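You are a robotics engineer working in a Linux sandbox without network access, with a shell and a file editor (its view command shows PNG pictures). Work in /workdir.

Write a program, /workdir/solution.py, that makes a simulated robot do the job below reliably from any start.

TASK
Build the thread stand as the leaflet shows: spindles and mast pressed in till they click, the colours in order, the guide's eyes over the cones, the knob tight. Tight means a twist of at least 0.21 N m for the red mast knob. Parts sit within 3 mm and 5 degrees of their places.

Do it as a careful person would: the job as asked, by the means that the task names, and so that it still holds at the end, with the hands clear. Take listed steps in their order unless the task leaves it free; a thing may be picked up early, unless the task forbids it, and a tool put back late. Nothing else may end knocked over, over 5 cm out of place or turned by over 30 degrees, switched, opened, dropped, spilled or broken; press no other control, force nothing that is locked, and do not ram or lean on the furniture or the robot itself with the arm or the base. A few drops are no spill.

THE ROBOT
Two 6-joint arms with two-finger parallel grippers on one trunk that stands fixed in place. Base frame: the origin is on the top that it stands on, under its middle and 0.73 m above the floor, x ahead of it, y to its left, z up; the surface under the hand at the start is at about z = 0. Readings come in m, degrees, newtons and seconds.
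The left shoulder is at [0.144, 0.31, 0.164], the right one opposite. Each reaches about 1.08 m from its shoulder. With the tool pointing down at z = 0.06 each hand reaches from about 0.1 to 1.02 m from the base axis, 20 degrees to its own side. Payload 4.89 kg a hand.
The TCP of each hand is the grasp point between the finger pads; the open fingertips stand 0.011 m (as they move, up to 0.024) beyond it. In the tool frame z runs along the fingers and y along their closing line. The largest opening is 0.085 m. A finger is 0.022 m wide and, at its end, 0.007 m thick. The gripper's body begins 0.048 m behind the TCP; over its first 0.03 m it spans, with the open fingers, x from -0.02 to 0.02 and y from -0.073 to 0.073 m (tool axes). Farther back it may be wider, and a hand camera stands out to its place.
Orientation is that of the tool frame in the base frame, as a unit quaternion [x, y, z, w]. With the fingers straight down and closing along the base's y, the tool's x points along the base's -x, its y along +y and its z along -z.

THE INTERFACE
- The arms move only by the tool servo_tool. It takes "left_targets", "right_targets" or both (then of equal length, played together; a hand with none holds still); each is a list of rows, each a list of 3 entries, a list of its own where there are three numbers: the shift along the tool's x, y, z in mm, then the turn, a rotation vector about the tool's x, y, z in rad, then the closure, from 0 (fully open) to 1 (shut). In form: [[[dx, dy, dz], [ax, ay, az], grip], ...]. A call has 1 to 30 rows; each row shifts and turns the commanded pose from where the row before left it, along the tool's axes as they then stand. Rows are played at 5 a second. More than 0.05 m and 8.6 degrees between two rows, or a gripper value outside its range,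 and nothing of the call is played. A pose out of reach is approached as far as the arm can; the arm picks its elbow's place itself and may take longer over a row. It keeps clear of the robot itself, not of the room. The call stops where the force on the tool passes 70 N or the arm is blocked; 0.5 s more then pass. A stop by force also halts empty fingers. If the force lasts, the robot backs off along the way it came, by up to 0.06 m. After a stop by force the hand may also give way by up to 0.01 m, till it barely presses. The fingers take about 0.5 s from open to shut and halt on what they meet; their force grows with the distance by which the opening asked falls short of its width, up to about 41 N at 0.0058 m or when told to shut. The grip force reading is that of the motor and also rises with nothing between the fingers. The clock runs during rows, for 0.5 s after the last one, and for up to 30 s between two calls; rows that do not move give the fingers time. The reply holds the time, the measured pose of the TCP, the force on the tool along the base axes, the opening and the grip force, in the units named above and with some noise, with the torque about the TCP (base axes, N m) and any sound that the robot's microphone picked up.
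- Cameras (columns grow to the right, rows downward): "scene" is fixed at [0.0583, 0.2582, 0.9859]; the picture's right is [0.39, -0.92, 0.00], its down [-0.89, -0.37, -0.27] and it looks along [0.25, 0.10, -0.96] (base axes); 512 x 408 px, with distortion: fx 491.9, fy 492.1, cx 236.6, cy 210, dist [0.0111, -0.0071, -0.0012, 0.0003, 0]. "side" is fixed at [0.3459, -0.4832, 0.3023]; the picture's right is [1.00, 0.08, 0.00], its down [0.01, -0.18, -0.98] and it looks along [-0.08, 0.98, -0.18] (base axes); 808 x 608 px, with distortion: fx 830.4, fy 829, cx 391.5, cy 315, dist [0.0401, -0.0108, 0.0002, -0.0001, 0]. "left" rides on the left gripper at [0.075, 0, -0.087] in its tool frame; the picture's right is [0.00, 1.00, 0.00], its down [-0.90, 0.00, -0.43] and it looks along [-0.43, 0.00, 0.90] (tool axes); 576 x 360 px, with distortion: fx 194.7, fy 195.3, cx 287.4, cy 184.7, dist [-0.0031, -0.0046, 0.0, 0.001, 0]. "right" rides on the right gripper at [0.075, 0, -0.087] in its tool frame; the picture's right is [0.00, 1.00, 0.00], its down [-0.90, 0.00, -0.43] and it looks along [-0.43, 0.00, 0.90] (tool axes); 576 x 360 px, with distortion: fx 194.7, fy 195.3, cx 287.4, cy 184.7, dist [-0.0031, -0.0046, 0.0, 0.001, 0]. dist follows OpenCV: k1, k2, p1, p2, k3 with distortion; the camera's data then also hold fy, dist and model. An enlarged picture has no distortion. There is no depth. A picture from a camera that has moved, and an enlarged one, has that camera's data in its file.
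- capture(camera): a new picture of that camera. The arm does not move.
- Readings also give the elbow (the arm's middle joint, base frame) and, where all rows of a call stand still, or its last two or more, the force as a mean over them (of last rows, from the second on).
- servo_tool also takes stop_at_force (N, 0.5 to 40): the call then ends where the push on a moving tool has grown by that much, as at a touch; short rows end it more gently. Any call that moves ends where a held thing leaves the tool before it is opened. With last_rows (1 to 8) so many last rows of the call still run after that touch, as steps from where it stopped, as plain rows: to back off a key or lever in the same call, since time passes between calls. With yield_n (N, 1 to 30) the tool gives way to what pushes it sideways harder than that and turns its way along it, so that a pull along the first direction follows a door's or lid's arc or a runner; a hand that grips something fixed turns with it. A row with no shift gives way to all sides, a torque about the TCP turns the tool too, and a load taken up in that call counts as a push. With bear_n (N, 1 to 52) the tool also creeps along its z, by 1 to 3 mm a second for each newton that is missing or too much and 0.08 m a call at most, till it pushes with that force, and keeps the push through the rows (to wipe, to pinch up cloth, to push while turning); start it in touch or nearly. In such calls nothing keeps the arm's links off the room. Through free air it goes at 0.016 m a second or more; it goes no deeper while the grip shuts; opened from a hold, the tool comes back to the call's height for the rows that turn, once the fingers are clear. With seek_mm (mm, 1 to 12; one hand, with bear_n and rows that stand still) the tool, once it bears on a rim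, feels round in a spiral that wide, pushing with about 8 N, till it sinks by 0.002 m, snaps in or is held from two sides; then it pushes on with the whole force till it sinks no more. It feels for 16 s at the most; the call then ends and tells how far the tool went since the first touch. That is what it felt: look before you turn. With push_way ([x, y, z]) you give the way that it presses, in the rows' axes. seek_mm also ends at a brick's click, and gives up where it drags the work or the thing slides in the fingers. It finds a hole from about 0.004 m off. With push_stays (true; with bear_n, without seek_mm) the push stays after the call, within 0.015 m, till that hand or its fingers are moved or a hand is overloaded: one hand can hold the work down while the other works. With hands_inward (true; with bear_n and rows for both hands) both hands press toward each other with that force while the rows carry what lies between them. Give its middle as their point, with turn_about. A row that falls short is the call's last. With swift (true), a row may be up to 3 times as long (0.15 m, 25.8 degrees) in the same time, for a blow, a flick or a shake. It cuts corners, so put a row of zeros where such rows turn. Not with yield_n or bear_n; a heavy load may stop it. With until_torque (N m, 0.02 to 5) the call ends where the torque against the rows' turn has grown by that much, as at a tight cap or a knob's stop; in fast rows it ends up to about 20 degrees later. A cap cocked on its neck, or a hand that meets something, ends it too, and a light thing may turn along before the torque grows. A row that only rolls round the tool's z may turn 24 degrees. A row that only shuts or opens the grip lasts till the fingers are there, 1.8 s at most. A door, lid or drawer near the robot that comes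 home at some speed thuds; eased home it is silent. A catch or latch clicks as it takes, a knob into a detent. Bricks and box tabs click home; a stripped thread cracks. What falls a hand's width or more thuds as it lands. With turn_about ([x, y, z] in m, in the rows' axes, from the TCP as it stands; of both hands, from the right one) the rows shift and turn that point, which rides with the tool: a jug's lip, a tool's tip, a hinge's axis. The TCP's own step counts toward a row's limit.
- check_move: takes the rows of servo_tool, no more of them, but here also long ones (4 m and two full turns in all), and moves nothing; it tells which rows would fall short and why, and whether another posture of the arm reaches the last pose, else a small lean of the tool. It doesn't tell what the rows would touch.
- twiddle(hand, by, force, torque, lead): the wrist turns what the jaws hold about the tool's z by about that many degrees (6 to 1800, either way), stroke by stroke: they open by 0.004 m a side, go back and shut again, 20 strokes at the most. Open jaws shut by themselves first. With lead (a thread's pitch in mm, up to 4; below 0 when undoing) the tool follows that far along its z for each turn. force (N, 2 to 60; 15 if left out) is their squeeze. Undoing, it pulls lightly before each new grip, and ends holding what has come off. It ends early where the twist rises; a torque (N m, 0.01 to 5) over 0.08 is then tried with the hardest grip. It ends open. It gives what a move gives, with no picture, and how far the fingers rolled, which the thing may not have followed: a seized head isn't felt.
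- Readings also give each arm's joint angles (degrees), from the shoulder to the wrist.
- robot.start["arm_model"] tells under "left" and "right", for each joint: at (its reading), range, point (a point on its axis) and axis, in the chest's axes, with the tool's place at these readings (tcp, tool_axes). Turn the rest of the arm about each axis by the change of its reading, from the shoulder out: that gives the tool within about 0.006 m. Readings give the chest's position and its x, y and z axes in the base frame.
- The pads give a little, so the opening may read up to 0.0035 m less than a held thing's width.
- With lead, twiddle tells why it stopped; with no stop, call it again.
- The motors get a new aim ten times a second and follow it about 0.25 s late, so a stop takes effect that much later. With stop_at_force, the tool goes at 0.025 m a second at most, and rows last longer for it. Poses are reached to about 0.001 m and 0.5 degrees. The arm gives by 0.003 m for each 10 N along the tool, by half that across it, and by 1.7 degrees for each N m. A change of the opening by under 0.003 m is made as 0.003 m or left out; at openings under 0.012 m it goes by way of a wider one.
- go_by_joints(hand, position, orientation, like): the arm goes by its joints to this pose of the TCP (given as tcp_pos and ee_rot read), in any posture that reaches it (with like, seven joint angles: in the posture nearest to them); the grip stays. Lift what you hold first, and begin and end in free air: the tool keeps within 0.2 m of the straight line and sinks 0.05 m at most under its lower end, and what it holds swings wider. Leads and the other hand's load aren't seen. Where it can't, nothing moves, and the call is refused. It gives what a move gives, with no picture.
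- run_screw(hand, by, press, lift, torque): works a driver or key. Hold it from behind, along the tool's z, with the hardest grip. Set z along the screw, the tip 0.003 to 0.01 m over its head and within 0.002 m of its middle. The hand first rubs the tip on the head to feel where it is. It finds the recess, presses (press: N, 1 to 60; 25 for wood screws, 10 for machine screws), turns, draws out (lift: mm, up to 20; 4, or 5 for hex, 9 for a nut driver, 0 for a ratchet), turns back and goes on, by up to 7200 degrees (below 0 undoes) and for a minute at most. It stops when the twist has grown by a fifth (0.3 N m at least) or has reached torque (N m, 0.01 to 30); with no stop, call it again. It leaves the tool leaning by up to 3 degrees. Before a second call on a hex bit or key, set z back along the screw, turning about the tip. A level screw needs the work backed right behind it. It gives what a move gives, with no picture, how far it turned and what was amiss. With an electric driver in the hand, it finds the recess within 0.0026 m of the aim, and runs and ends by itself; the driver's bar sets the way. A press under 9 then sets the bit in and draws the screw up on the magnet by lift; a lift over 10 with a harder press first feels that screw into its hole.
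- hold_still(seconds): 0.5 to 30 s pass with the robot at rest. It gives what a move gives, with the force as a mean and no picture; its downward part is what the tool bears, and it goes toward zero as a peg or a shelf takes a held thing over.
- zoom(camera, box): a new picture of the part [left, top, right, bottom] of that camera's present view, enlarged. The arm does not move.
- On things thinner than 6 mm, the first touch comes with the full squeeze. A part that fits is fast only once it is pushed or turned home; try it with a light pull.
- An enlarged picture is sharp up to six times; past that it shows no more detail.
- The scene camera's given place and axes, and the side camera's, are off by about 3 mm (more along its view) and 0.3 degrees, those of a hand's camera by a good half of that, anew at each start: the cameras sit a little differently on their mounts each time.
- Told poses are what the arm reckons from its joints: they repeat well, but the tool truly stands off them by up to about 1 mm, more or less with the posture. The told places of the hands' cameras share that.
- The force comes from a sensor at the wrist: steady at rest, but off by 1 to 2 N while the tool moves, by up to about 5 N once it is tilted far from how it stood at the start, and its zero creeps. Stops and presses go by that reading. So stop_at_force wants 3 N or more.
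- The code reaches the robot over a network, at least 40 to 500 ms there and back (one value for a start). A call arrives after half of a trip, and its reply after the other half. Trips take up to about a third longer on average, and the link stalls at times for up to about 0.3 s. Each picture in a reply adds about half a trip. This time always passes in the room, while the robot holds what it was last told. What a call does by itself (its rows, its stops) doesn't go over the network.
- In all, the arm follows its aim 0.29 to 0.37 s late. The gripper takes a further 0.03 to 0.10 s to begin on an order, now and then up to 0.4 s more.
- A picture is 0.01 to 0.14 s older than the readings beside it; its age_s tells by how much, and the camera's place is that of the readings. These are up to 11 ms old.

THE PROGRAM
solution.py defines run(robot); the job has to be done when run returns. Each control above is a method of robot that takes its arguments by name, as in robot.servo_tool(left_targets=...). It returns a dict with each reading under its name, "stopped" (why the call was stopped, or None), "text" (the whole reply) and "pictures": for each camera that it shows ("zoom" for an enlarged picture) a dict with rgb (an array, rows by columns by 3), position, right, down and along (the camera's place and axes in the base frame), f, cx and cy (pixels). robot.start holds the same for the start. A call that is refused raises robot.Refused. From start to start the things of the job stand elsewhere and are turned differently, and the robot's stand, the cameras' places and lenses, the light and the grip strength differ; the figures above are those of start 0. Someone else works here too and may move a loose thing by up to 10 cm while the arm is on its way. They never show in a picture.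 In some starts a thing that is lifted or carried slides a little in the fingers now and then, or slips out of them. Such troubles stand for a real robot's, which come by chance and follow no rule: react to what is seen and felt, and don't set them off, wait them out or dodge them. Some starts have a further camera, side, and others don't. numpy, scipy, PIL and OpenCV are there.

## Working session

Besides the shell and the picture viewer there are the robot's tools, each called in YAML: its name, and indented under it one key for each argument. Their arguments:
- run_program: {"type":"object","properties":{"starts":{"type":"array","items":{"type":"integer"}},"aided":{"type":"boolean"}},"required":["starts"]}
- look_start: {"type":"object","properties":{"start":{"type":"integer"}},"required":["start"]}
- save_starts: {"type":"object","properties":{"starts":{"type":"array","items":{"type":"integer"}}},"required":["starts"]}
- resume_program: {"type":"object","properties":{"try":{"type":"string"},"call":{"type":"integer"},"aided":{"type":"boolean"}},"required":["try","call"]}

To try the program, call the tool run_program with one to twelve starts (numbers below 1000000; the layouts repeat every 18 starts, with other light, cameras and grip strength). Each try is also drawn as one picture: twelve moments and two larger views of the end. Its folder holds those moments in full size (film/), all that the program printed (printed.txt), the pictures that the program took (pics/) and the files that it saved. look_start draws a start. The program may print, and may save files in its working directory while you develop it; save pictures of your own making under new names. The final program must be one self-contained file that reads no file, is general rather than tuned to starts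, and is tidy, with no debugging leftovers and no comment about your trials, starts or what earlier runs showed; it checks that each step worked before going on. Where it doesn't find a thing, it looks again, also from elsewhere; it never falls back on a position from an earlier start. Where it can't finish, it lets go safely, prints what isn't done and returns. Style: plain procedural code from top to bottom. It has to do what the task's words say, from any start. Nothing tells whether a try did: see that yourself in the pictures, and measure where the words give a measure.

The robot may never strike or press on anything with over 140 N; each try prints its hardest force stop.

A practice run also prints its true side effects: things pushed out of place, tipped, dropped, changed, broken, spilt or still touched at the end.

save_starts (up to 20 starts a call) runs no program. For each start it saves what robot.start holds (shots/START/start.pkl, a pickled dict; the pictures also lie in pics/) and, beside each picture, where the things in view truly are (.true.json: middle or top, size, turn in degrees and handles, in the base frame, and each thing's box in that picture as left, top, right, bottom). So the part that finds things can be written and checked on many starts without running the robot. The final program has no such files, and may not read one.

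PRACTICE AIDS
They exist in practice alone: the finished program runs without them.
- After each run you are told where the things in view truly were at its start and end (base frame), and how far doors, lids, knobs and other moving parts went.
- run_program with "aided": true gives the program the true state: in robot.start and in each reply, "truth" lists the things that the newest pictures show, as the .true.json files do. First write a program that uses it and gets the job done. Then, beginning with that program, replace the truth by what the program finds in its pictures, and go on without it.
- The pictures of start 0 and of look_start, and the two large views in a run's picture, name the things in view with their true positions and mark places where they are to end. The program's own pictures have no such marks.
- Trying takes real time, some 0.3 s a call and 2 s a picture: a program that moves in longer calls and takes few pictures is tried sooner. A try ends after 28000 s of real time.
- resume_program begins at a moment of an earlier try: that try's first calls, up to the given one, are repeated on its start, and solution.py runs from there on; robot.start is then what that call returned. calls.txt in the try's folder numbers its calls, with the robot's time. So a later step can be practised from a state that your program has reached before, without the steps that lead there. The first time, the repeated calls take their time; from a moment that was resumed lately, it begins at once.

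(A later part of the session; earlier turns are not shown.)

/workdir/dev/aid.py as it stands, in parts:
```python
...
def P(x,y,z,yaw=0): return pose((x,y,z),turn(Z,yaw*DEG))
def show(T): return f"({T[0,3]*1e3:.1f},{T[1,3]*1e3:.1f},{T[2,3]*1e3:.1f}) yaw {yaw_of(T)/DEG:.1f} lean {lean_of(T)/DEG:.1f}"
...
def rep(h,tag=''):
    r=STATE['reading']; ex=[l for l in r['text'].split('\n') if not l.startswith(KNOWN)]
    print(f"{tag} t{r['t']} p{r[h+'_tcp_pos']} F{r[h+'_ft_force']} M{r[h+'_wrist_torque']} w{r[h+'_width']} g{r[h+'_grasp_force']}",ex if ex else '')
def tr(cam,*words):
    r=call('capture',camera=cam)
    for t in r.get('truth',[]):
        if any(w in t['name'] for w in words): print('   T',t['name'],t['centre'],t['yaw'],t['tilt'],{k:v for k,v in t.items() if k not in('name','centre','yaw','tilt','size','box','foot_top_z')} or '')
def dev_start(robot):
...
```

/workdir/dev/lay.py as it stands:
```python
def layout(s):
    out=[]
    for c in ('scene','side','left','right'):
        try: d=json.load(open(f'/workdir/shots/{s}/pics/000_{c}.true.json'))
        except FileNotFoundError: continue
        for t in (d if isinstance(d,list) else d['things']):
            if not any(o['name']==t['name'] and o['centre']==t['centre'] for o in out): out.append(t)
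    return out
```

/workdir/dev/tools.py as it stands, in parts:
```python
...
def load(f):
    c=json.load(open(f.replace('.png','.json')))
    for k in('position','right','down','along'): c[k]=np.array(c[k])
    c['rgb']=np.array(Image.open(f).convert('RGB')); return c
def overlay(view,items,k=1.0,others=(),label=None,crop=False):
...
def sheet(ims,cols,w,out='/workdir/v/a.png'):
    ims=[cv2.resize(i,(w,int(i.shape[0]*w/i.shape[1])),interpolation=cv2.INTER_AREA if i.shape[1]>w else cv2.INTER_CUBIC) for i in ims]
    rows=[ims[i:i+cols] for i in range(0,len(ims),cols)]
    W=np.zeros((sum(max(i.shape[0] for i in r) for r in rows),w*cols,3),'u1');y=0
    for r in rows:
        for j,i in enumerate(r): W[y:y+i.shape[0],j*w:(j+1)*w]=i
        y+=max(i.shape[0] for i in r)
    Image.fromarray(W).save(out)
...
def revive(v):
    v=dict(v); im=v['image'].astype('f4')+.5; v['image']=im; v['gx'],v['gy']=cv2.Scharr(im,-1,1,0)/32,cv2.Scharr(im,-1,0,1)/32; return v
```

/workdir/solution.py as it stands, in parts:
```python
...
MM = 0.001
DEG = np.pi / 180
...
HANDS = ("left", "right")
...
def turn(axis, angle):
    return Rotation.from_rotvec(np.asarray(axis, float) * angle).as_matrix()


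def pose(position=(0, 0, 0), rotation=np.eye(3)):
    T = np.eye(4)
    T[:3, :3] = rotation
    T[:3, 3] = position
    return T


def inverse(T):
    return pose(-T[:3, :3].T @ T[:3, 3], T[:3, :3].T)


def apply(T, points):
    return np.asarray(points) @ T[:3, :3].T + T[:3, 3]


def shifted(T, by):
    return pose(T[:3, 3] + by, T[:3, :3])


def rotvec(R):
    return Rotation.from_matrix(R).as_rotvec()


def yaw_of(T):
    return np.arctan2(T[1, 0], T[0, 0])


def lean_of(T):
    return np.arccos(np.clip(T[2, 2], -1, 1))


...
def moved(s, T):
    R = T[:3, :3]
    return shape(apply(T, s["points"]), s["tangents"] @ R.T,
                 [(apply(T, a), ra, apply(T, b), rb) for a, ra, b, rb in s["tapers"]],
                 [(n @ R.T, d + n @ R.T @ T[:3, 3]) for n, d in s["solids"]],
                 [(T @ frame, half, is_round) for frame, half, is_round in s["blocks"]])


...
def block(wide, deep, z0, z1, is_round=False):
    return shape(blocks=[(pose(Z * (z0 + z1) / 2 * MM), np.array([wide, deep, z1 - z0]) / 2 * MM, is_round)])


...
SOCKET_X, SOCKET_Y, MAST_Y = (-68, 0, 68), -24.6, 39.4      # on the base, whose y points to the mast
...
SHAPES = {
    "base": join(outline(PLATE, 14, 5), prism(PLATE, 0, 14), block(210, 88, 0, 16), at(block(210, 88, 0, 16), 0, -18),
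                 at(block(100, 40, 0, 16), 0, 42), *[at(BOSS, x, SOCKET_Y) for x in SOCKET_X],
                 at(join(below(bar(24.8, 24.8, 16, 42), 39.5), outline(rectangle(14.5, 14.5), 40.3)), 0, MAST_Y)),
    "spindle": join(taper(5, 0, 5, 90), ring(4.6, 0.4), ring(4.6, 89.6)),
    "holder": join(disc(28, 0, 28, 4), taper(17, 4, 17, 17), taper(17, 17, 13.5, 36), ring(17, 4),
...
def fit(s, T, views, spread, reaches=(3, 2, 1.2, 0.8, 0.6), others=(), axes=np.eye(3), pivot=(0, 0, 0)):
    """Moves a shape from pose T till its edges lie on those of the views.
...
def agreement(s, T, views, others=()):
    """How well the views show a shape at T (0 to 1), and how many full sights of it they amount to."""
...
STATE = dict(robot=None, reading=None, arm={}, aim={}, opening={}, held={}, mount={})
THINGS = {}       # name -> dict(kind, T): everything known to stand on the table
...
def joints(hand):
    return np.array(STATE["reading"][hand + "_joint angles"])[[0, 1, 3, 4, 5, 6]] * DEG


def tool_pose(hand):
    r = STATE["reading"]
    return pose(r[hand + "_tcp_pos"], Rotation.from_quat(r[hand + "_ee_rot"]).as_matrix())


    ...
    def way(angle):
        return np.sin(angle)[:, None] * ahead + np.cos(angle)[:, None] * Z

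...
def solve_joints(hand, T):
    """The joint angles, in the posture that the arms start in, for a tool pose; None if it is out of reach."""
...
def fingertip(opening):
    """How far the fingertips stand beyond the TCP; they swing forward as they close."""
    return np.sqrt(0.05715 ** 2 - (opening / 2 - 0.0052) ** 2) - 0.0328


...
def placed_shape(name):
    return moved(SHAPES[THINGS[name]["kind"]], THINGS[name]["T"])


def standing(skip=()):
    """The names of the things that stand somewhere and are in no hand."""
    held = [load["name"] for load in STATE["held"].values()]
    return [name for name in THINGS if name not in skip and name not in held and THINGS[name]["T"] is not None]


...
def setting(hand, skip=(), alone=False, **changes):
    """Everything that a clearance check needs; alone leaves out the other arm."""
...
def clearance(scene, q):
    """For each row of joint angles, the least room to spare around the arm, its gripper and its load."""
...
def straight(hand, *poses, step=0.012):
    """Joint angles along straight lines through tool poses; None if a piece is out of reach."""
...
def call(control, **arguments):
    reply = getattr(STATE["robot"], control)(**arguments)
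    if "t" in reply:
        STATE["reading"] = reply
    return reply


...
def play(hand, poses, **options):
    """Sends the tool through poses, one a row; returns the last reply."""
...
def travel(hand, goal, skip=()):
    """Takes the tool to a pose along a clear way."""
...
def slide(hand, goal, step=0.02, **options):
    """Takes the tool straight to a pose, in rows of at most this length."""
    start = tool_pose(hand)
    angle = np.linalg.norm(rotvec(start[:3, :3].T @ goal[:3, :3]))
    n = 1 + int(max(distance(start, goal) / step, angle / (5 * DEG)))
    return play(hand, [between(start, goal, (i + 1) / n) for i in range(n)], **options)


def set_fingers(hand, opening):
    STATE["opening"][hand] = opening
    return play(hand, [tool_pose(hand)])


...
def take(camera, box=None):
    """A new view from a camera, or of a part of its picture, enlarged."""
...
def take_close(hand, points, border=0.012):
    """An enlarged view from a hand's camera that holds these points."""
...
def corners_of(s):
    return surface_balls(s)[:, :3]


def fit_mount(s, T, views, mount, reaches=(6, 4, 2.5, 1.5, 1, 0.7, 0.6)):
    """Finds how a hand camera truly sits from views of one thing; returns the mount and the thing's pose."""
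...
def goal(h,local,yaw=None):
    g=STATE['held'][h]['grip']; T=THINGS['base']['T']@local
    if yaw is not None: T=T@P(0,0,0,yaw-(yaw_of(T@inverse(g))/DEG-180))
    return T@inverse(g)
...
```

View /workdir/v/a.png

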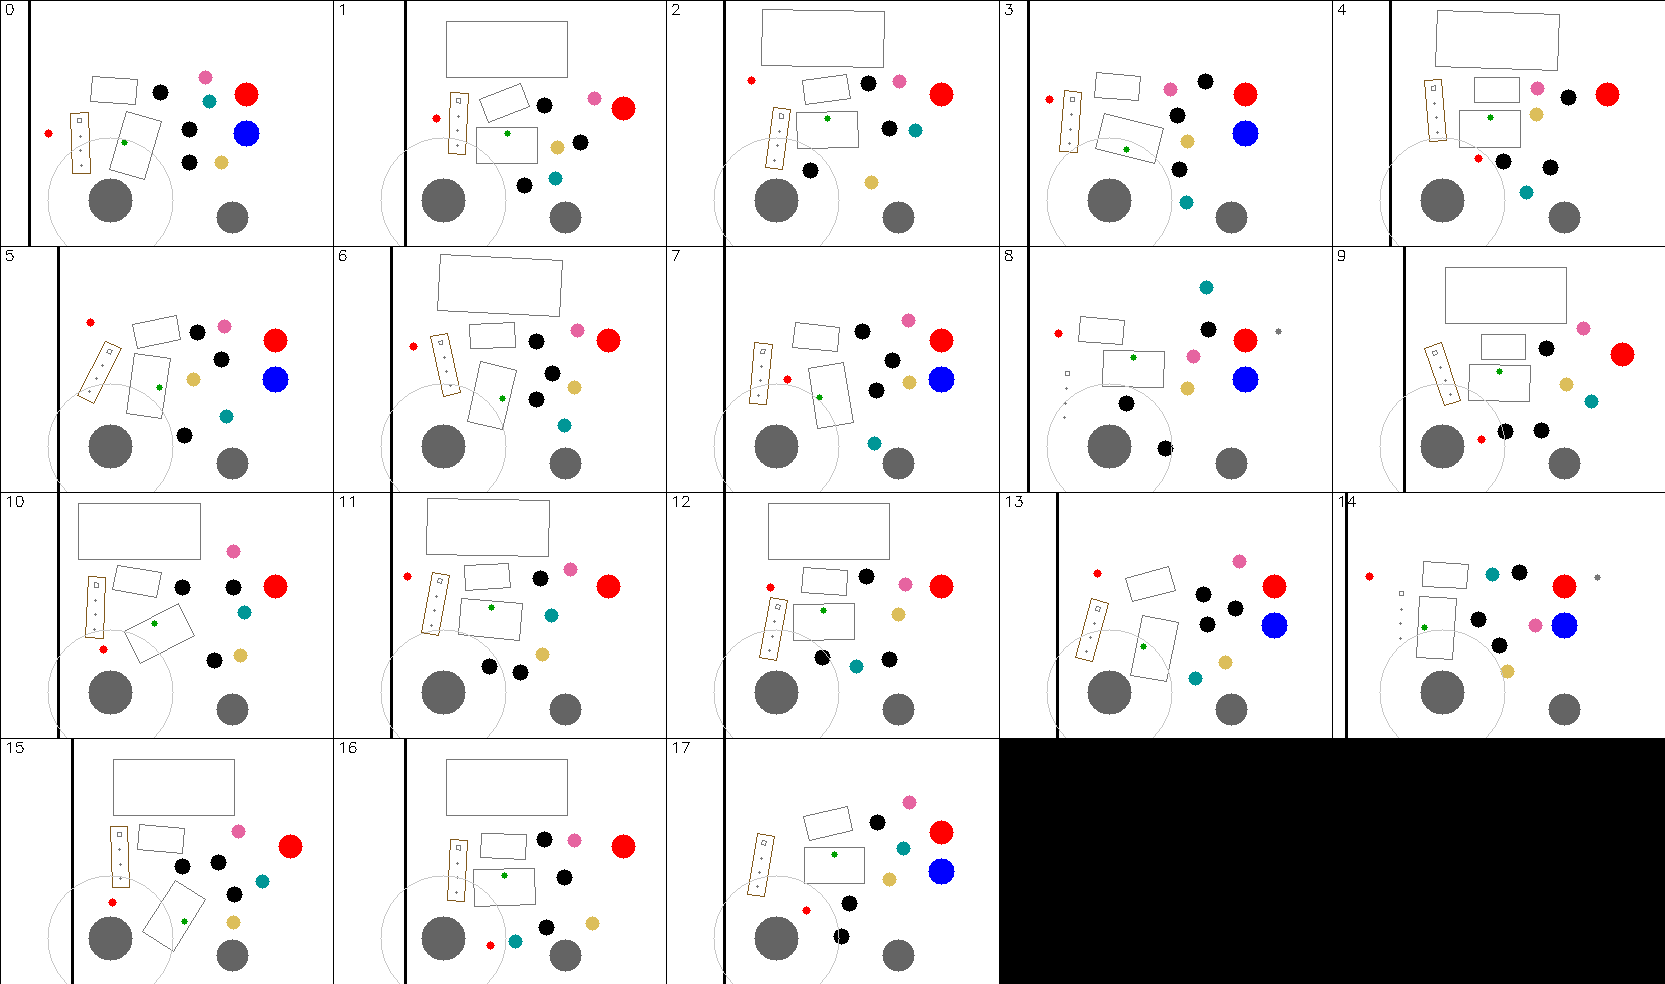

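```bash
cd /workdir
cat > src/70_grips.py <<'E'


# ---------------------------------------------------------------- choosing grips
# Per kind, in mm: where on it the fingers take it, how low they reach, its width there, the opening before the
# grip, its top, how far it is lifted to be free, and the turn (degrees) that leaves it the same.

GRIPS = {
    "base": dict(y=MAST_Y, floor=19, width=25, opening=45, top=42, lift=8, same=360, yaws=(0, 180)),
    "spindle": dict(y=0, floor=58, width=10, opening=30, top=90, lift=40, same=15, yaws=range(0, 360, 15)),
    "holder": dict(y=0, floor=6, width=34, opening=54, top=36, lift=30, same=15, yaws=range(0, 360, 15)),
    "cone": dict(y=0, floor=66, width=44, opening=64, top=108, lift=30, same=15, yaws=range(0, 360, 15)),
    "mast": dict(y=0, floor=172, width=14, opening=34, top=228, lift=40, same=90, yaws=range(0, 360, 90)),
    "guide": dict(y=0, floor=3, width=25, opening=45, top=18, lift=30, same=360, yaws=(90, 270)),
    "knob": dict(y=0, floor=4, width=30, opening=50, top=20, lift=30, same=15, yaws=range(0, 360, 15)),
}
TILTS = (0, 15, 30, -15, 45, -30)
DOWN = np.diag([-1.0, 1, -1])


def spin(degrees):
    return pose(rotation=turn(Z, degrees * DEG))


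def tool_on(kind, yaw, tilt):
    """The tool's pose in a part's frame for a grip that is turned about the part's axis and tilted off it."""
    g, sine, cosine = GRIPS[kind], abs(np.sin(tilt * DEG)), np.cos(tilt * DEG)
    depth = 4 + 8 * sine
    point = np.array([0, g["y"], g["floor"] + depth * cosine + 11 * sine]) * MM
    return (pose(point, turn(Z, yaw * DEG) @ turn(Y, tilt * DEG) @ DOWN)
            @ pose(Z * (depth * MM - fingertip(g["width"] * MM))))


def backed(kind, T):
    """The tool's pose drawn back from a grip till the fingers are well clear of the part."""
    return T @ pose(-Z * (GRIPS[kind]["top"] - GRIPS[kind]["floor"] + 30) * MM)


def room_along(scene, *poses):
    path = straight(scene["hand"], *poses, step=0.025)
    return -1.0 if path is None else clearance(scene, path).min()


def room_at_grip(scene, kind, T, rise):
    """The least room for the open fingers between a grip and its backed pose, and for the closed ones above it."""
    g = GRIPS[kind]
    room = room_along(dict(scene, opening=g["opening"] * MM, load=None), backed(kind, T), T)
    if room < 0:
        return room
    return min(room, room_along(dict(scene, opening=g["width"] * MM, load=None), T, shifted(T, Z * rise)))


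def room_cost(room):
    return np.inf if room < 2.5 * MM else max(0.016 - room, 0) ** 2 / 0.008 ** 2


def ways_to_carry(name, goal, rise, tilts=TILTS, hands=HANDS, skip=()):
    """The ways to take a thing and to lower it by rise to the goal, as (cost, hand, grip, goal), best first."""
    kind, T = THINGS[name]["kind"], THINGS[name]["T"]
    g, ways = GRIPS[kind], []
    for hand in hands:
        scene, costs = setting(hand, [name, *skip], alone=True), {}
        for tilt in tilts:
            toll = abs(tilt) / 30 + 0.3 * (tilt < 0) + 0.8 * (hand != "left")
            if ways and toll > min(way[0] for way in ways):
                continue
            for yaw in g["yaws"]:
                tool = tool_on(kind, yaw, tilt)
                cost = toll + room_cost(room_at_grip(scene, kind, T @ tool, g["lift"] * MM))
                for extra in range(0, 360, g["same"]) if cost < np.inf else ():
                    key = ((yaw + extra) % 360, tilt)
                    if key not in costs:
                        costs[key] = room_cost(room_at_grip(scene, kind, goal @ spin(extra) @ tool, rise))
                    if costs[key] < np.inf:
                        rolls = [solve_joints(hand, A @ tool)[5] for A in (T, goal @ spin(extra))]
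                        effort = (abs(rolls[0] - joints(hand)[5]) + abs(rolls[1] - rolls[0])) / 30
                        ways.append((cost + costs[key] + effort, hand, inverse(tool), goal @ spin(extra)))
    return sorted(ways, key=lambda way: way[0])
E
cat > dev/x5.py <<'E'
LOG=[]
def keep(v,**k): LOG.append(dict(k,view={a:(v[a].astype('u1') if a=='image' else v[a]) for a in v if a not in('gx','gy')}))
def others(name): return [s for n in standing([name]) for s in placed_shape(n)['solids']]
def locate(h,name,spread=(5,5,.5,.05,.05,3),part=None):
    s=SHAPES[THINGS[name]['kind']]; pts=corners_of(placed_shape(name))
    if part: pts=pts[pts[:,2]>part]
    v=take_close(h,pts); T=fit(s,THINGS[name]['T'],[v],spread,others=others(name))
    print('locate',name,show(THINGS[name]['T']),'->',show(T),np.round(agreement(s,T,[v],others(name)),2)); THINGS[name]['T']=T; keep(v,name=name,T=T,things={n:dict(t) for n,t in THINGS.items()})
def calib(h):
    c=THINGS['base']['T'][:3,3]; vs=[]
    for yaw in (-90,0,90):
        travel(h,tool(c+Z*.19,yaw)); vs.append(take_close(h,corners_of(placed_shape('base'))))
    STATE['mount'][h],THINGS['base']['T']=fit_mount(SHAPES['base'],THINGS['base']['T'],vs,np.eye(4)); print(h,STATE['mount'][h].tolist(),show(THINGS['base']['T']))
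def pick(h,name,grip,close=1.0):
    k=THINGS[name]['kind']; g=GRIPS[k]; G=lambda:THINGS[name]['T']@inverse(grip)
    STATE['opening'][h]=g['opening']*MM
    travel(h,backed(k,G())); locate(h,name,spread=(5,5,.5,.05,.05,3 if k!='knob' else 20))
    slide(h,G(),.015); rep(h,'at grasp')
    STATE['held'][h]=dict(name=name,closure=close,grip=np.eye(4)); play(h,[tool_pose(h)]); rep(h,'closed')
    T=tool_pose(h); gr=inverse(T)@THINGS[name]['T']
    if k!='base': gr[1,3]-=apply(gr,(0,0,g['floor']*MM+.005))[1]
    STATE['held'][h]['grip']=gr
    slide(h,shifted(T,Z*g['lift']*MM),.01); call('hold_still',seconds=.6); print('   weight',STATE['reading'][h+'_mean force'],STATE['reading'][h+'_wrist_torque'])
def inhand(h):
    L=STATE['held'][h]; k=THINGS[L['name']]['kind']; s=SHAPES[k]; T=tool_pose(h); v=take_close(h,corners_of(moved(s,T@L['grip'])))
    T2=fit(s,T@L['grip'],[v],(2,.3,1,.1,2,.1),axes=T[:3,:3],pivot=(0,0,GRIPS[k]['floor']*MM+.005))
    d=inverse(T)@T2; print('inhand',np.round((d[:3,3]-L['grip'][:3,3])*1e3,2),np.round(rotvec(d[:3,:3]@L['grip'][:3,:3].T)/DEG,2),np.round(agreement(s,T2,[v]),2)); keep(v,name=L['name'],T=T2,held=1,tool=T,grip=L['grip'])
def bz(h): return f'bottom z {(tool_pose(h)@STATE["held"][h]["grip"])[2,3]*1e3:.1f}'
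def creep(h,n,d=1,until=45,tag=None):
    for i in range(n):
        g=STATE['held'][h]['closure'] if h in STATE['held'] else 1; R=tool_pose(h)[:3,:3]
        r=call('servo_tool',**{h+'_targets':[[(R.T@(-Z*d)).tolist(),[0,0,0],g]]}); rep(h,'   '+(bz(h) if h in STATE['held'] else ''))
        if r[h+'_ft_force'][2]>until or r['stopped'] or 'heard' in r['text']: break
def release(h):
    L=STATE['held'].pop(h); THINGS[L['name']]['T']=tool_pose(h)@L['grip']; set_fingers(h,STATE['opening'][h]); rep(h,'opened'); slide(h,backed(THINGS[L['name']]['kind'],tool_pose(h)))
def bring(name,x,y,z,rim,tilts=TILTS):
    L=P(x*MM,y*MM,z*MM); t0=time.time()
    ways=ways_to_carry(name,THINGS['base']['T']@L,(rim-z+50)*MM,tilts,('left',)); c,h,grip,goal=ways[0]; L=inverse(THINGS['base']['T'])@goal
    print('==',name,len(ways),'cost',round(c,2),'tilt',round(180-lean_of(grip)/DEG),'pick yaw',round(yaw_of(THINGS[name]['T']@inverse(grip))/DEG),'put yaw',round(yaw_of(goal@inverse(grip))/DEG),round(time.time()-t0,1),'s')
    pick(h,name,grip)
    G=lambda up:shifted(THINGS['base']['T']@L,Z*(rim-z+up)*MM)@inverse(STATE['held'][h]['grip'])
    travel(h,G(50)); locate(h,'base'); inhand(h)
    v=take(h); keep(v,name=name,T=tool_pose(h)@STATE['held'][h]['grip'],hover=1,things={n:dict(t) for n,t in THINGS.items()})
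    slide(h,G(5)); slide(h,G(4)); print('   err',np.round((tool_pose(h)[:3,3]-G(4)[:3,3])*1e3,2))
    v=take_close(h,corners_of(moved(block(60,60,-20,20),THINGS['base']['T']@L@pose(Z*(rim-z)*MM)))); keep(v,name=name,T=tool_pose(h)@STATE['held'][h]['grip'],near=1)
    return h,G
def run(robot):
    dev_start(robot)
    try: go()
    finally: pickle.dump(LOG,open('log.pkl','wb'))
def go():
    travel('right',tool((.3,-.25,.35))); h='left'; calib(h)
    for i,n in enumerate(['spindle 1','spindle 2','spindle 3']):
        h,G=bring(n,SOCKET_X[i],SOCKET_Y,16,33.6)
        slide(h,G(-12),.004,stop_at_force=4); rep(h,bz(h))
        if not STATE['reading']['stopped']: creep(h,14,1,18)
        release(h); tr('left','spindle','base')
    for i in range(3):
        h,G=bring(f'holder {i+1}',SOCKET_X[i],SOCKET_Y,34,106)
        slide(h,G(-76),.01,stop_at_force=4); rep(h,bz(h)); release(h); tr('left','holder','base')
    for i,n in enumerate(['pink','cream','teal']):
        h,G=bring(n,SOCKET_X[i],SOCKET_Y,38,106)
        slide(h,G(-74),.01,stop_at_force=4); rep(h,bz(h)); release(h); tr('left',n,'base')
    h,G=bring('mast',0,MAST_Y,16,42)
    slide(h,G(-20),.004,stop_at_force=4); rep(h,bz(h))
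    if not STATE['reading']['stopped']: creep(h,16,1,24)
    release(h); tr('left','mast','base')
E
cat src/*.py dev/aid.py dev/x5.py > solution.py
```

```text
(no output)
```

run_program:
  starts: [4]
  aided: true

```text
start 4: the program crashed; ended at 164 s after 117 calls; force stops 0; side effects: none; picture: runs/008_start4/film.png
truly, at the start (base frame, m): thread stand base middle [0.305, 0.254, 0.021], turned -90.0 degrees; black cone holder middle [0.174, 0.047, 0.018], turned 161.0 degrees; pink thread cone middle [0.446, 0.091, 0.054], turned -19.0 degrees; black cone holder middle [0.415, -0.014, 0.018], turned 74.0 degrees; cream thread cone middle [0.354, 0.096, 0.054], turned -21.0 degrees; black cone holder middle [0.192, 0.207, 0.018], turned -10.0 degrees; teal thread cone middle [0.087, 0.131, 0.054], turned -149.0 degrees; white thread guide middle [0.44, 0.231, 0.009], turned -90.0 degrees; steel spindle middle [0.294, 0.436, 0.055], turned -85.0 degrees; steel spindle middle [0.344, 0.441, 0.055], turned -85.0 degrees; steel spindle middle [0.394, 0.445, 0.055], turned -85.0 degrees; square mast middle [0.446, 0.45, 0.124], turned -85.0 degrees; red mast knob middle [0.203, 0.294, 0.01], turned -3.0 degrees; thread stand leaflet middle [0.61, 0.229, 0.133], turned -92.0 degrees; spindle block middle [0.369, 0.443, 0.017], turned -85.0 degrees; red drum middle [0.425, -0.15, 0.026], turned -90.0 degrees
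truly, at the end (base frame, m): thread stand base middle [0.305, 0.254, 0.021], turned -90.0 degrees; black cone holder middle [0.301, 0.338, 0.046], turned -125.0 degrees; pink thread cone middle [0.446, 0.121, 0.054], turned -15.0 degrees; black cone holder middle [0.281, 0.254, 0.052], turned -165.0 degrees; cream thread cone middle [0.354, 0.096, 0.054], turned -21.0 degrees; black cone holder middle [0.281, 0.187, 0.052], turned 0.0 degrees; teal thread cone middle [0.087, 0.131, 0.054], turned -149.0 degrees; white thread guide middle [0.44, 0.231, 0.009], turned -90.0 degrees; steel spindle middle [0.286, 0.278, 0.021], turned 36.0 degrees; steel spindle middle [0.205, 0.307, 0.013], turned 87.0 degrees; steel spindle middle [0.28, 0.187, 0.062], turned -132.0 degrees; square mast middle [0.449, 0.454, 0.124], turned -83.0 degrees; red mast knob middle [0.166, 0.244, 0.01], turned -79.0 degrees; thread stand leaflet middle [0.61, 0.229, 0.133], turned -92.0 degrees; spindle block middle [0.371, 0.444, 0.017], turned -83.0 degrees; blue tape roll middle [0.29, -0.15, 0.024], turned -90.0 degrees
0 
== holder 3 63 cost 3.21 tilt 30 pick yaw 95 put yaw 105 0.7 s
locate holder 3 (192.0,207.0,0.0) yaw -10.0 lean 0.0 -> (191.8,206.9,0.1) yaw -10.0 lean 0.0 [0.8 1. ]
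at grasp t136.3 p[0.1927, 0.1998, 0.0317] F[0.0, 0.0, 0.8] M[-0.08, 0.01, 0.03] w0.0541 g0.1 
closed t137.4 p[0.1927, 0.1998, 0.0317] F[0.1, 0.1, 0.8] M[-0.09, 0.02, 0.05] w0.0328 g31.9 
   weight [-0.1, 0.49, -0.14] [-0.04, -0.02, 0.01]
locate base (306.0,254.4,-0.2) yaw -90.4 lean 0.0 -> (305.5,254.6,-0.1) yaw -90.4 lean 0.0 [0.73 0.61]
inhand [ 0.54 -0.12  0.21] [-0.    0.22 -0.  ] [0.85 0.73]
   err [0.35 0.32 0.08]
bottom z 34.0 t150.5 p[0.283, 0.1796, 0.0656] F[0.0, 0.4, 1.8] M[-0.17, -0.04, 0.03] w0.0328 g31.7 ["stopped in row 9 (left hand): the force on the tool changed by as much as was asked; the commanded pose now lies on the row's line, as far along as the tool got"]
opened t151.7 p[0.2829, 0.1796, 0.0655] F[-0.2, 0.2, 0.7] M[-0.1, -0.03, 0.02] w0.0541 g0.1 
   T thread stand base [0.305, 0.254, 0.021] -90.0 0 
   T black cone holder [0.301, 0.338, 0.046] -125.0 34 
   T black cone holder [0.281, 0.254, 0.052] -165.0 0 
   T black cone holder [0.281, 0.187, 0.052] 0.0 0 
== pink 506 cost 0.0 tilt 0 pick yaw 116 put yaw 150 0.3 s
locate pink (446.0,91.0,0.0) yaw -19.0 lean 0.0 -> (446.2,90.7,-0.0) yaw -19.0 lean 0.0 [0.98 1.  ]
at grasp t157.9 p[0.446, 0.0903, 0.0875] F[0.3, 0.1, 0.4] M[-0.01, 0.03, 0.02] w0.0639 g0.1 
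closed t159.7 p[0.4459, 0.0904, 0.0876] F[0.4, 0.4, 0.4] M[-0.04, 0.06, 0.01] w0.0423 g31.8 
   weight [0.23, 0.17, -1.28] [-0.03, -0.02, 0.0]
Traceback (most recent call last):
  File "solution.py", line 1027, in run
    try: go()
         ~~^^
  File "solution.py", line 1040, in go
    h,G=bring(n,SOCKET_X[i],SOCKET_Y,38,106)
        ~~~~~^^^^^^^^^^^^^^^^^^^^^^^^^^^^^^^
  File "solution.py", line 1020, in bring
    travel(h,G(50)); locate(h,'base'); inhand(h)
    ~~~~~~^^^^^^^^^
  File "solution.py", line 750, in travel
    follow(hand, path, goal)
    ~~~~~~^^^^^^^^^^^^^^^^^^
  File "solution.py", line 741, in follow
    raise Trouble(f"the {hand} arm did not get through ({reply['stopped']})")
<run_path>.Trouble: the left arm did not get through (stopped in row 6 (left hand): the held thing left the tool; the commanded pose is now the measured one)
```

```bash
cd /workdir; sed -e 's/; the commanded pose now.*//' -e 's/the force on the tool changed by as much as was asked/FORCE/' runs/008_start4/printed.txt | cut -c1-170 | head -90
```

```text
left [[0.9999994955806456, 0.0004473421687315989, -0.000899290519713606, 0.0010441430153557384], [-0.000448056069262896, 0.9999995845604379, -0.0007938039500359986, 0.001
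== spindle 1 529 cost 0.01 tilt 0 pick yaw -40 put yaw -75 0.3 s
locate spindle 1 (294.0,436.0,10.0) yaw -85.0 lean 0.0 -> (294.6,435.9,9.9) yaw -85.0 lean 0.0 [0.98 0.69]
at grasp t20.0 p[0.2938, 0.4356, 0.0926] F[0.3, 0.2, 0.2] M[-0.03, 0.02, 0.01] w0.0304 g0.1 
closed t21.1 p[0.2937, 0.4355, 0.0924] F[0.6, -0.3, 0.4] M[0.02, 0.08, 0.01] w0.01 g31.9 
   weight [0.27, -0.05, -1.1] [0.01, 0.06, -0.01]
locate base (305.7,254.3,-0.2) yaw -90.4 lean 0.0 -> (306.1,254.1,-0.3) yaw -90.4 lean 0.0 [0.95 0.94]
inhand [-2.02 -0.5  -0.11] [ 0.02 -0.68  0.  ] [0.44 0.61]
   err [0.71 0.   0.99]
bottom z 27.4 t30.8 p[0.2811, 0.3227, 0.1099] F[0.0, 0.0, -0.6] M[0.02, 0.0, -0.02] w0.0095 g31.7 ["stopped in row 5 (left hand): FORCE
opened t31.9 p[0.28, 0.3227, 0.1099] F[0.2, -0.1, 0.0] M[0.03, 0.03, -0.01] w0.0296 g0.1 
   T thread stand base [0.305, 0.254, 0.021] -90.0 0 
   T steel spindle [0.292, 0.282, 0.032] 29.0 104 
   T steel spindle [0.343, 0.432, 0.055] -81.0 0 
   T steel spindle [0.392, 0.439, 0.055] -81.0 0 
   T spindle block [0.367, 0.436, 0.017] -81.0 0 
== spindle 2 440 cost 0.01 tilt 0 pick yaw -40 put yaw -75 0.3 s
locate spindle 2 (344.0,441.0,10.0) yaw -85.0 lean 0.0 -> (345.7,442.0,10.0) yaw -85.0 lean 0.0 [0.51 0.69]
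at grasp t38.0 p[0.3459, 0.4419, 0.0929] F[0.2, 0.3, 0.5] M[-0.04, 0.01, 0.01] w0.0296 g0.0 
closed t39.1 p[0.3459, 0.4421, 0.0928] F[0.2, 0.8, 0.5] M[0.0, 0.03, 0.0] w0.01 g31.5 
   weight [0.27, -0.24, -0.67] [-0.01, -0.01, 0.0]
locate base (306.1,254.1,-0.3) yaw -90.4 lean 0.0 -> (305.9,254.2,-0.3) yaw -90.4 lean 0.0 [0.9  0.83]
inhand [ 3.79 -0.46  0.64] [ 0.03  0.41 -0.  ] [1.   0.67]
   err [ 0.29 -0.88 -0.01]
bottom z 33.9 t48.9 p[0.2811, 0.2539, 0.1167] F[0.8, -0.2, 0.9] M[0.03, 0.02, 0.03] w0.01 g31.8 ["stopped in row 3 (left hand): FORCE
opened t50.0 p[0.281, 0.2539, 0.1167] F[0.3, -0.2, 0.5] M[0.03, 0.04, 0.03] w0.0296 g0.1 
   T thread stand base [0.305, 0.254, 0.021] -90.0 0 
   T steel spindle [0.292, 0.282, 0.032] 29.0 104 
   T steel spindle [0.205, 0.306, 0.013] 89.0 101 
   T steel spindle [0.401, 0.449, 0.055] -86.0 5 
   T spindle block [0.374, 0.443, 0.017] -83.0 0 
== spindle 3 225 cost 0.68 tilt 15 pick yaw 65 put yaw 15 0.4 s
locate spindle 3 (394.0,445.0,10.0) yaw -85.0 lean 0.0 -> (395.9,448.1,10.0) yaw -85.0 lean 0.0 [0.34 0.64]
at grasp t62.0 p[0.3944, 0.4441, 0.0952] F[0.7, 0.6, 0.5] M[-0.09, 0.1, 0.06] w0.0296 g0.0 
closed t63.1 p[0.3942, 0.444, 0.0949] F[1.9, 0.2, 0.9] M[-0.11, -0.05, 0.03] w0.01 g31.6 
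   weight [0.45, 0.66, -0.54] [-0.12, 0.07, 0.02]
locate base (305.9,254.2,-0.3) yaw -90.4 lean 0.0 -> (305.8,254.4,-0.3) yaw -90.4 lean 0.0 [0.9  0.88]
inhand [-0.15 -0.42 -0.01] [-0.02 -1.73 -0.01] [1.   0.51]
   err [-0.05 -0.47  0.04]
bottom z 31.7 t73.3 p[0.2764, 0.1854, 0.1166] F[0.3, 0.8, -0.6] M[-0.09, 0.03, 0.0] w0.01 g32.0 ["stopped in row 4 (left hand): FORCE
opened t74.4 p[0.2763, 0.1855, 0.1165] F[0.2, 0.6, -0.1] M[-0.06, 0.02, 0.0] w0.0296 g0.0 
   T thread stand base [0.305, 0.254, 0.021] -90.0 0 
   T steel spindle [0.292, 0.282, 0.032] 29.0 104 
   T steel spindle [0.205, 0.307, 0.013] 87.0 101 
   T steel spindle [0.28, 0.187, 0.062] -132.0 0 
   T spindle block [0.371, 0.444, 0.017] -83.0 0 
== holder 1 560 cost 3.19 tilt 30 pick yaw 116 put yaw 180 1.0 s
locate holder 1 (174.0,47.0,0.0) yaw 161.0 lean 0.0 -> (174.4,47.2,-0.1) yaw 161.0 lean 0.0 [0.86 1.  ]
at grasp t83.2 p[0.1785, 0.0403, 0.0309] F[-0.7, 0.1, 0.6] M[-0.08, -0.12, -0.01] w0.0536 g0.0 
closed t84.9 p[0.1784, 0.0404, 0.0311] F[-0.7, 0.1, 0.3] M[-0.06, -0.1, -0.04] w0.0328 g31.6 
   weight [-0.55, 0.27, -0.17] [-0.06, -0.07, -0.01]
locate base (305.8,254.4,-0.3) yaw -90.4 lean 0.0 -> (305.4,254.3,-0.1) yaw -90.4 lean 0.0 [0.64 0.43]
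inhand [ 0.59 -0.24  0.3 ] [-0.01  0.32 -0.01] [0.89 0.75]
   err [ 0.51  0.65 -0.66]
bottom z 44.8 t98.0 p[0.2894, 0.3217, 0.076] F[-1.8, -1.7, 3.1] M[0.08, -0.23, -0.1] w0.0328 g31.6 ["stopped in row 8 (left hand): FORCE
opened t99.1 p[0.2896, 0.3216, 0.076] F[-1.4, -1.4, 0.8] M[0.14, -0.27, -0.11] w0.0541 g0.0 
   T thread stand base [0.305, 0.254, 0.021] -90.0 0 
   T black cone holder [0.301, 0.338, 0.046] -125.0 34 
   T black cone holder [0.415, -0.014, 0.018] 74.0 0 
   T black cone holder [0.192, 0.207, 0.018] -10.0 0 
== holder 2 21 cost 4.84 tilt 30 pick yaw 149 put yaw -90 0.9 s
locate holder 2 (415.0,-14.0,0.0) yaw 74.0 lean 0.0 -> (415.7,-14.8,-0.3) yaw 74.0 lean 0.0 [0.95 1.  ]
at grasp t107.3 p[0.4088, -0.0116, 0.0317] F[-0.3, 1.1, 0.1] M[-0.1, -0.03, -0.03] w0.0541 g0.0 
closed t109.2 p[0.4088, -0.0115, 0.0316] F[-0.4, 1.2, -0.1] M[-0.12, -0.05, -0.03] w0.0328 g31.1 
   weight [-0.01, 0.9, -0.65] [-0.1, -0.05, -0.07]
locate base (305.4,254.3,-0.1) yaw -90.4 lean 0.0 -> (306.0,254.4,-0.2) yaw -90.4 lean 0.0 [0.91 0.69]
inhand [ 0.26 -0.15  0.31] [-0.    0.09  0.  ] [0.92 0.81]
   err [ 0.1  -0.04 -0.05]
bottom z 33.7 t124.2 p[0.2812, 0.2466, 0.0656] F[-0.2, 0.6, 1.7] M[-0.09, -0.02, 0.02] w0.0328 g32.1 ["stopped in row 8 (left hand): FORCE
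opened t125.4 p[0.2811, 0.2467, 0.0655] F[-0.2, 0.4, 0.5] M[-0.1, -0.01, 0.03] w0.0541 g0.1 
   T thread stand base [0.305, 0.254, 0.021] -90.0 0 
   T black cone holder [0.301, 0.338, 0.046] -125.0 34 
   T black cone holder [0.281, 0.254, 0.052] -165.0 0 
   T black cone holder [0.192, 0.207, 0.018] -10.0 0 
== holder 3 63 cost 3.21 tilt 30 pick yaw 95 put yaw 105 0.7 s
locate holder 3 (192.0,207.0,0.0) yaw -10.0 lean 0.0 -> (191.8,206.9,0.1) yaw -10.0 lean 0.0 [0.8 1. ]
at grasp t136.3 p[0.1927, 0.1998, 0.0317] F[0.0, 0.0, 0.8] M[-0.08, 0.01, 0.03] w0.0541 g0.1 
closed t137.4 p[0.1927, 0.1998, 0.0317] F[0.1, 0.1, 0.8] M[-0.09, 0.02, 0.05] w0.0328 g31.9 
   weight [-0.1, 0.49, -0.14] [-0.04, -0.02, 0.01]
locate base (306.0,254.4,-0.2) yaw -90.4 lean 0.0 -> (305.5,254.6,-0.1) yaw -90.4 lean 0.0 [0.73 0.61]
inhand [ 0.54 -0.12  0.21] [-0.    0.22 -0.  ] [0.85 0.73]
   err [0.35 0.32 0.08]
bottom z 34.0 t150.5 p[0.283, 0.1796, 0.0656] F[0.0, 0.4, 1.8] M[-0.17, -0.04, 0.03] w0.0328 g31.7 ["stopped in row 9 (left hand): FORCE
opened t151.7 p[0.2829, 0.1796, 0.0655] F[-0.2, 0.2, 0.7] M[-0.1, -0.03, 0.02] w0.0541 g0.1 
   T thread stand base [0.305, 0.254, 0.021] -90.0 0 
   T black cone holder [0.301, 0.338, 0.046] -125.0 34 
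   T black cone holder [0.281, 0.254, 0.052] -165.0 0 
   T black cone holder [0.281, 0.187, 0.052] 0.0 0 
== pink 506 cost 0.0 tilt 0 pick yaw 116 put yaw 150 0.3 s
locate pink (446.0,91.0,0.0) yaw -19.0 lean 0.0 -> (446.2,90.7,-0.0) yaw -19.0 lean 0.0 [0.98 1.  ]
```

View /workdir/runs/008_start4/film.png

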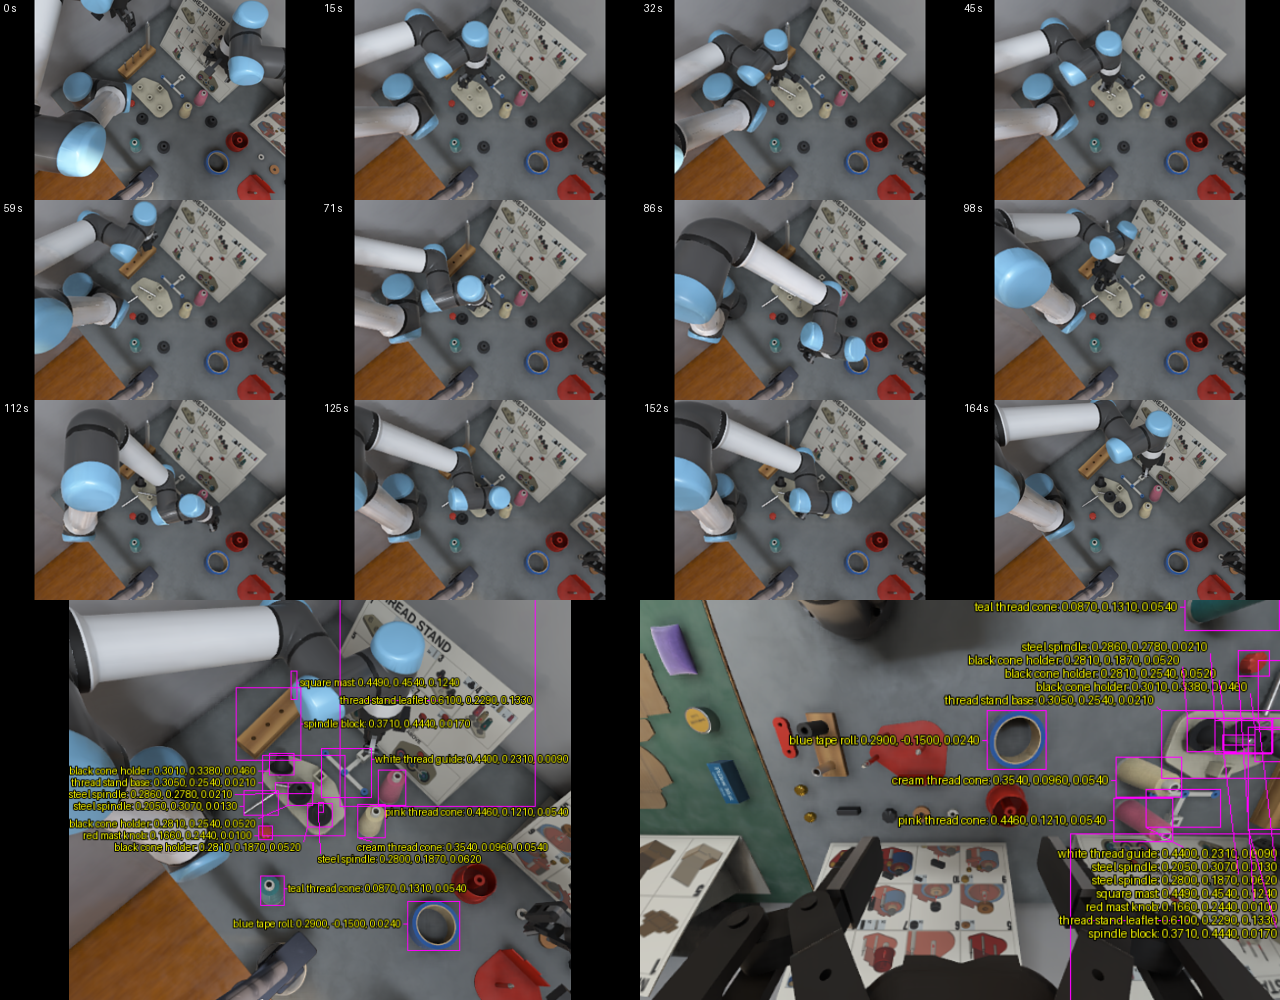

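```bash
cd /workdir && sed -n 8,26p runs/008_start4/calls.txt | cut -c1-220; cat > dev/v1.py <<'E'
exec(open('dev/tools.py').read())
L=pickle.load(open(sys.argv[1],'rb'))
ims=[]
for i in map(int,sys.argv[2].split(',')):
    e=L[i]; v=revive(e['view']); k=e['name'].split()[0]; k='cone' if k in('pink','cream','teal') else k
    ims.append(overlay(v,[(SHAPES[k],e['T'])],1.0,label=f"{i} {e['name']}"))
sheet(ims,int(sys.argv[3]) if len(sys.argv)>3 else 3,int(sys.argv[4]) if len(sys.argv)>4 else 500)
print(len(L),ims[0].shape)
E
python3 dev/v1.py runs/008_start4/log.pkl 0,2,3,4,5,7
```

```text
8 18.0 s servo_tool
9 18.1 s zoom
10 20.0 s servo_tool
11 21.1 s servo_tool
12 22.7 s servo_tool
13 23.9 s hold_still
14 26.0 s servo_tool
15 26.1 s zoom
16 26.3 s zoom
17 26.5 s capture
18 27.9 s servo_tool
19 28.9 s servo_tool
20 29.0 s zoom
21 30.8 s servo_tool
22 31.9 s servo_tool
23 33.4 s servo_tool
24 33.5 s capture
25 36.0 s servo_tool
26 36.1 s zoom
31 (358, 576, 3)
```

View /workdir/v/a.png

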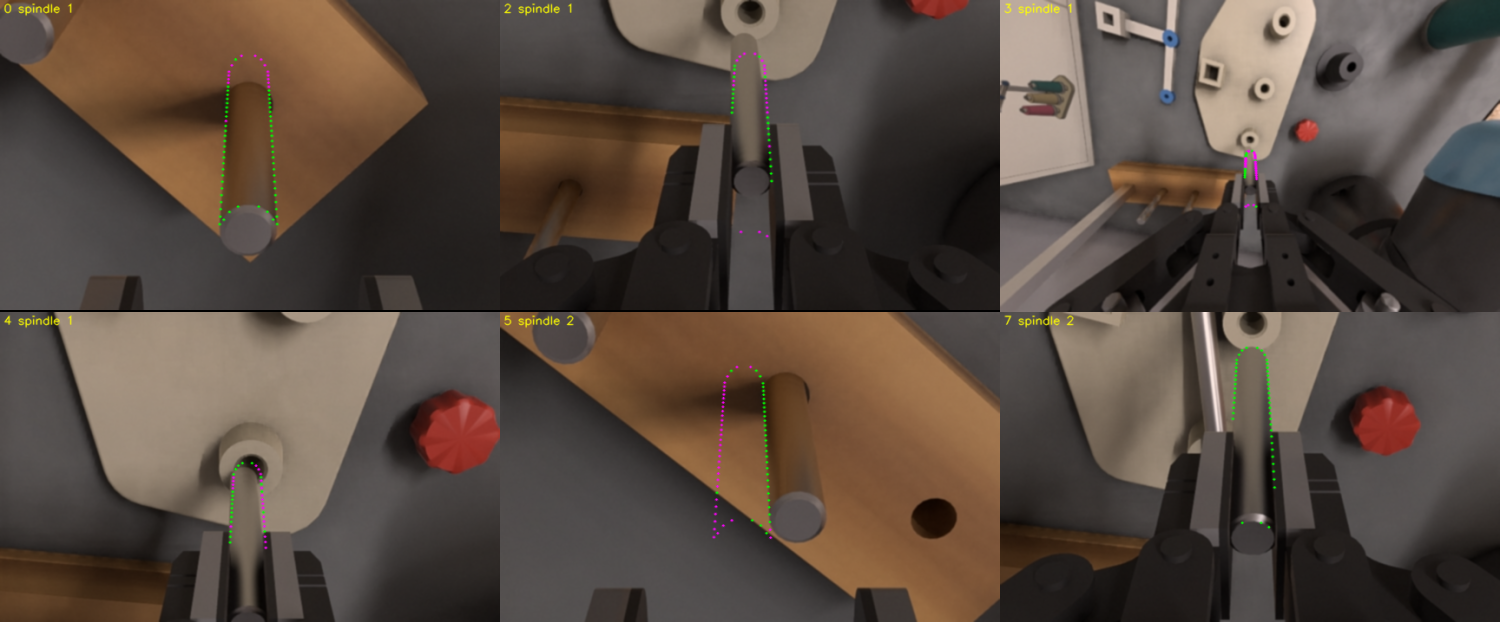

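```bash
cd /workdir && cat > dev/v2.py <<'E'
exec(open('dev/tools.py').read())
ims=[]
for f,i in(('runs/007_start4/log.pkl',1),('runs/007_start4/log.pkl',7),('runs/008_start4/log.pkl',2)):
    e=pickle.load(open(f,'rb'))[i]; v=revive(e['view']); s=SHAPES['spindle']
    cam=v['camera']; best=[]
    R=cam[:3,:3]; ty=R[:,0]
    for dz in np.arange(-30,6,2.):
        for a in np.arange(-12,13,3.):
            T=shifted(e['T'],Z*dz*MM); T=T@pose(Z*.08)@pose(rotation=turn(T[:3,:3].T@ty,a*DEG))@pose(-Z*.08)
            T=fit(s,T,[v],(1.5,1.5,1.5,2,2,.1),reaches=(1.5,1,.6),pivot=(0,0,.08))
            best.append((agreement(s,T,[v])[0],dz,a,T))
    best.sort(key=lambda b:-b[0])
    for b in best[:4]: print(f,i,np.round(b[0],2),b[1],b[2],np.round((b[3][:3,3]-e['T'][:3,3])*1e3,1),round(lean_of(b[3])/DEG,1))
    ims.append(overlay(v,[(s,best[0][3])],1.0,label=f"{i} {e['name']}"))
sheet(ims,3,500)
E
python3 dev/v2.py; tail -12 runs/008_start4/calls.txt
```

```text
runs/007_start4/log.pkl 1 1.0 0.0 -3.0 [ 0.1  0.  -0. ] 0.3
runs/007_start4/log.pkl 1 1.0 0.0 0.0 [ 0.1  0.  -0.3] 0.2
runs/007_start4/log.pkl 1 1.0 2.0 0.0 [-0.7 -0.1  1.7] 0.6
runs/007_start4/log.pkl 1 1.0 4.0 0.0 [-1.1 -0.1  2.8] 0.5
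runs/007_start4/log.pkl 7 0.96 -10.0 -12.0 [ 1.4 10.4 -9.2] 8.8
runs/007_start4/log.pkl 7 0.96 -4.0 -6.0 [ 1.5  7.8 -3.6] 6.4
runs/007_start4/log.pkl 7 0.96 -2.0 -3.0 [ 1.5  6.9 -1.5] 5.3
runs/007_start4/log.pkl 7 0.96 2.0 -3.0 [1.5 5.4 2. ] 4.3
runs/008_start4/log.pkl 2 0.96 -24.0 -3.0 [  1.5   2.4 -23.7] 2.3
runs/008_start4/log.pkl 2 0.96 -26.0 -3.0 [  1.3   3.1 -25.8] 3.0
runs/008_start4/log.pkl 2 0.96 -28.0 -6.0 [  1.1   3.9 -27.6] 3.7
runs/008_start4/log.pkl 2 0.95 -30.0 -6.0 [  1.    4.5 -29.3] 3.5
106 146.3 s zoom
107 150.5 s servo_tool
108 151.7 s servo_tool
109 153.1 s servo_tool
110 153.2 s capture
111 155.9 s servo_tool
112 156.0 s zoom
113 157.9 s servo_tool
114 159.7 s servo_tool
115 161.2 s servo_tool
116 162.4 s hold_still
117 164.2 s servo_tool
```

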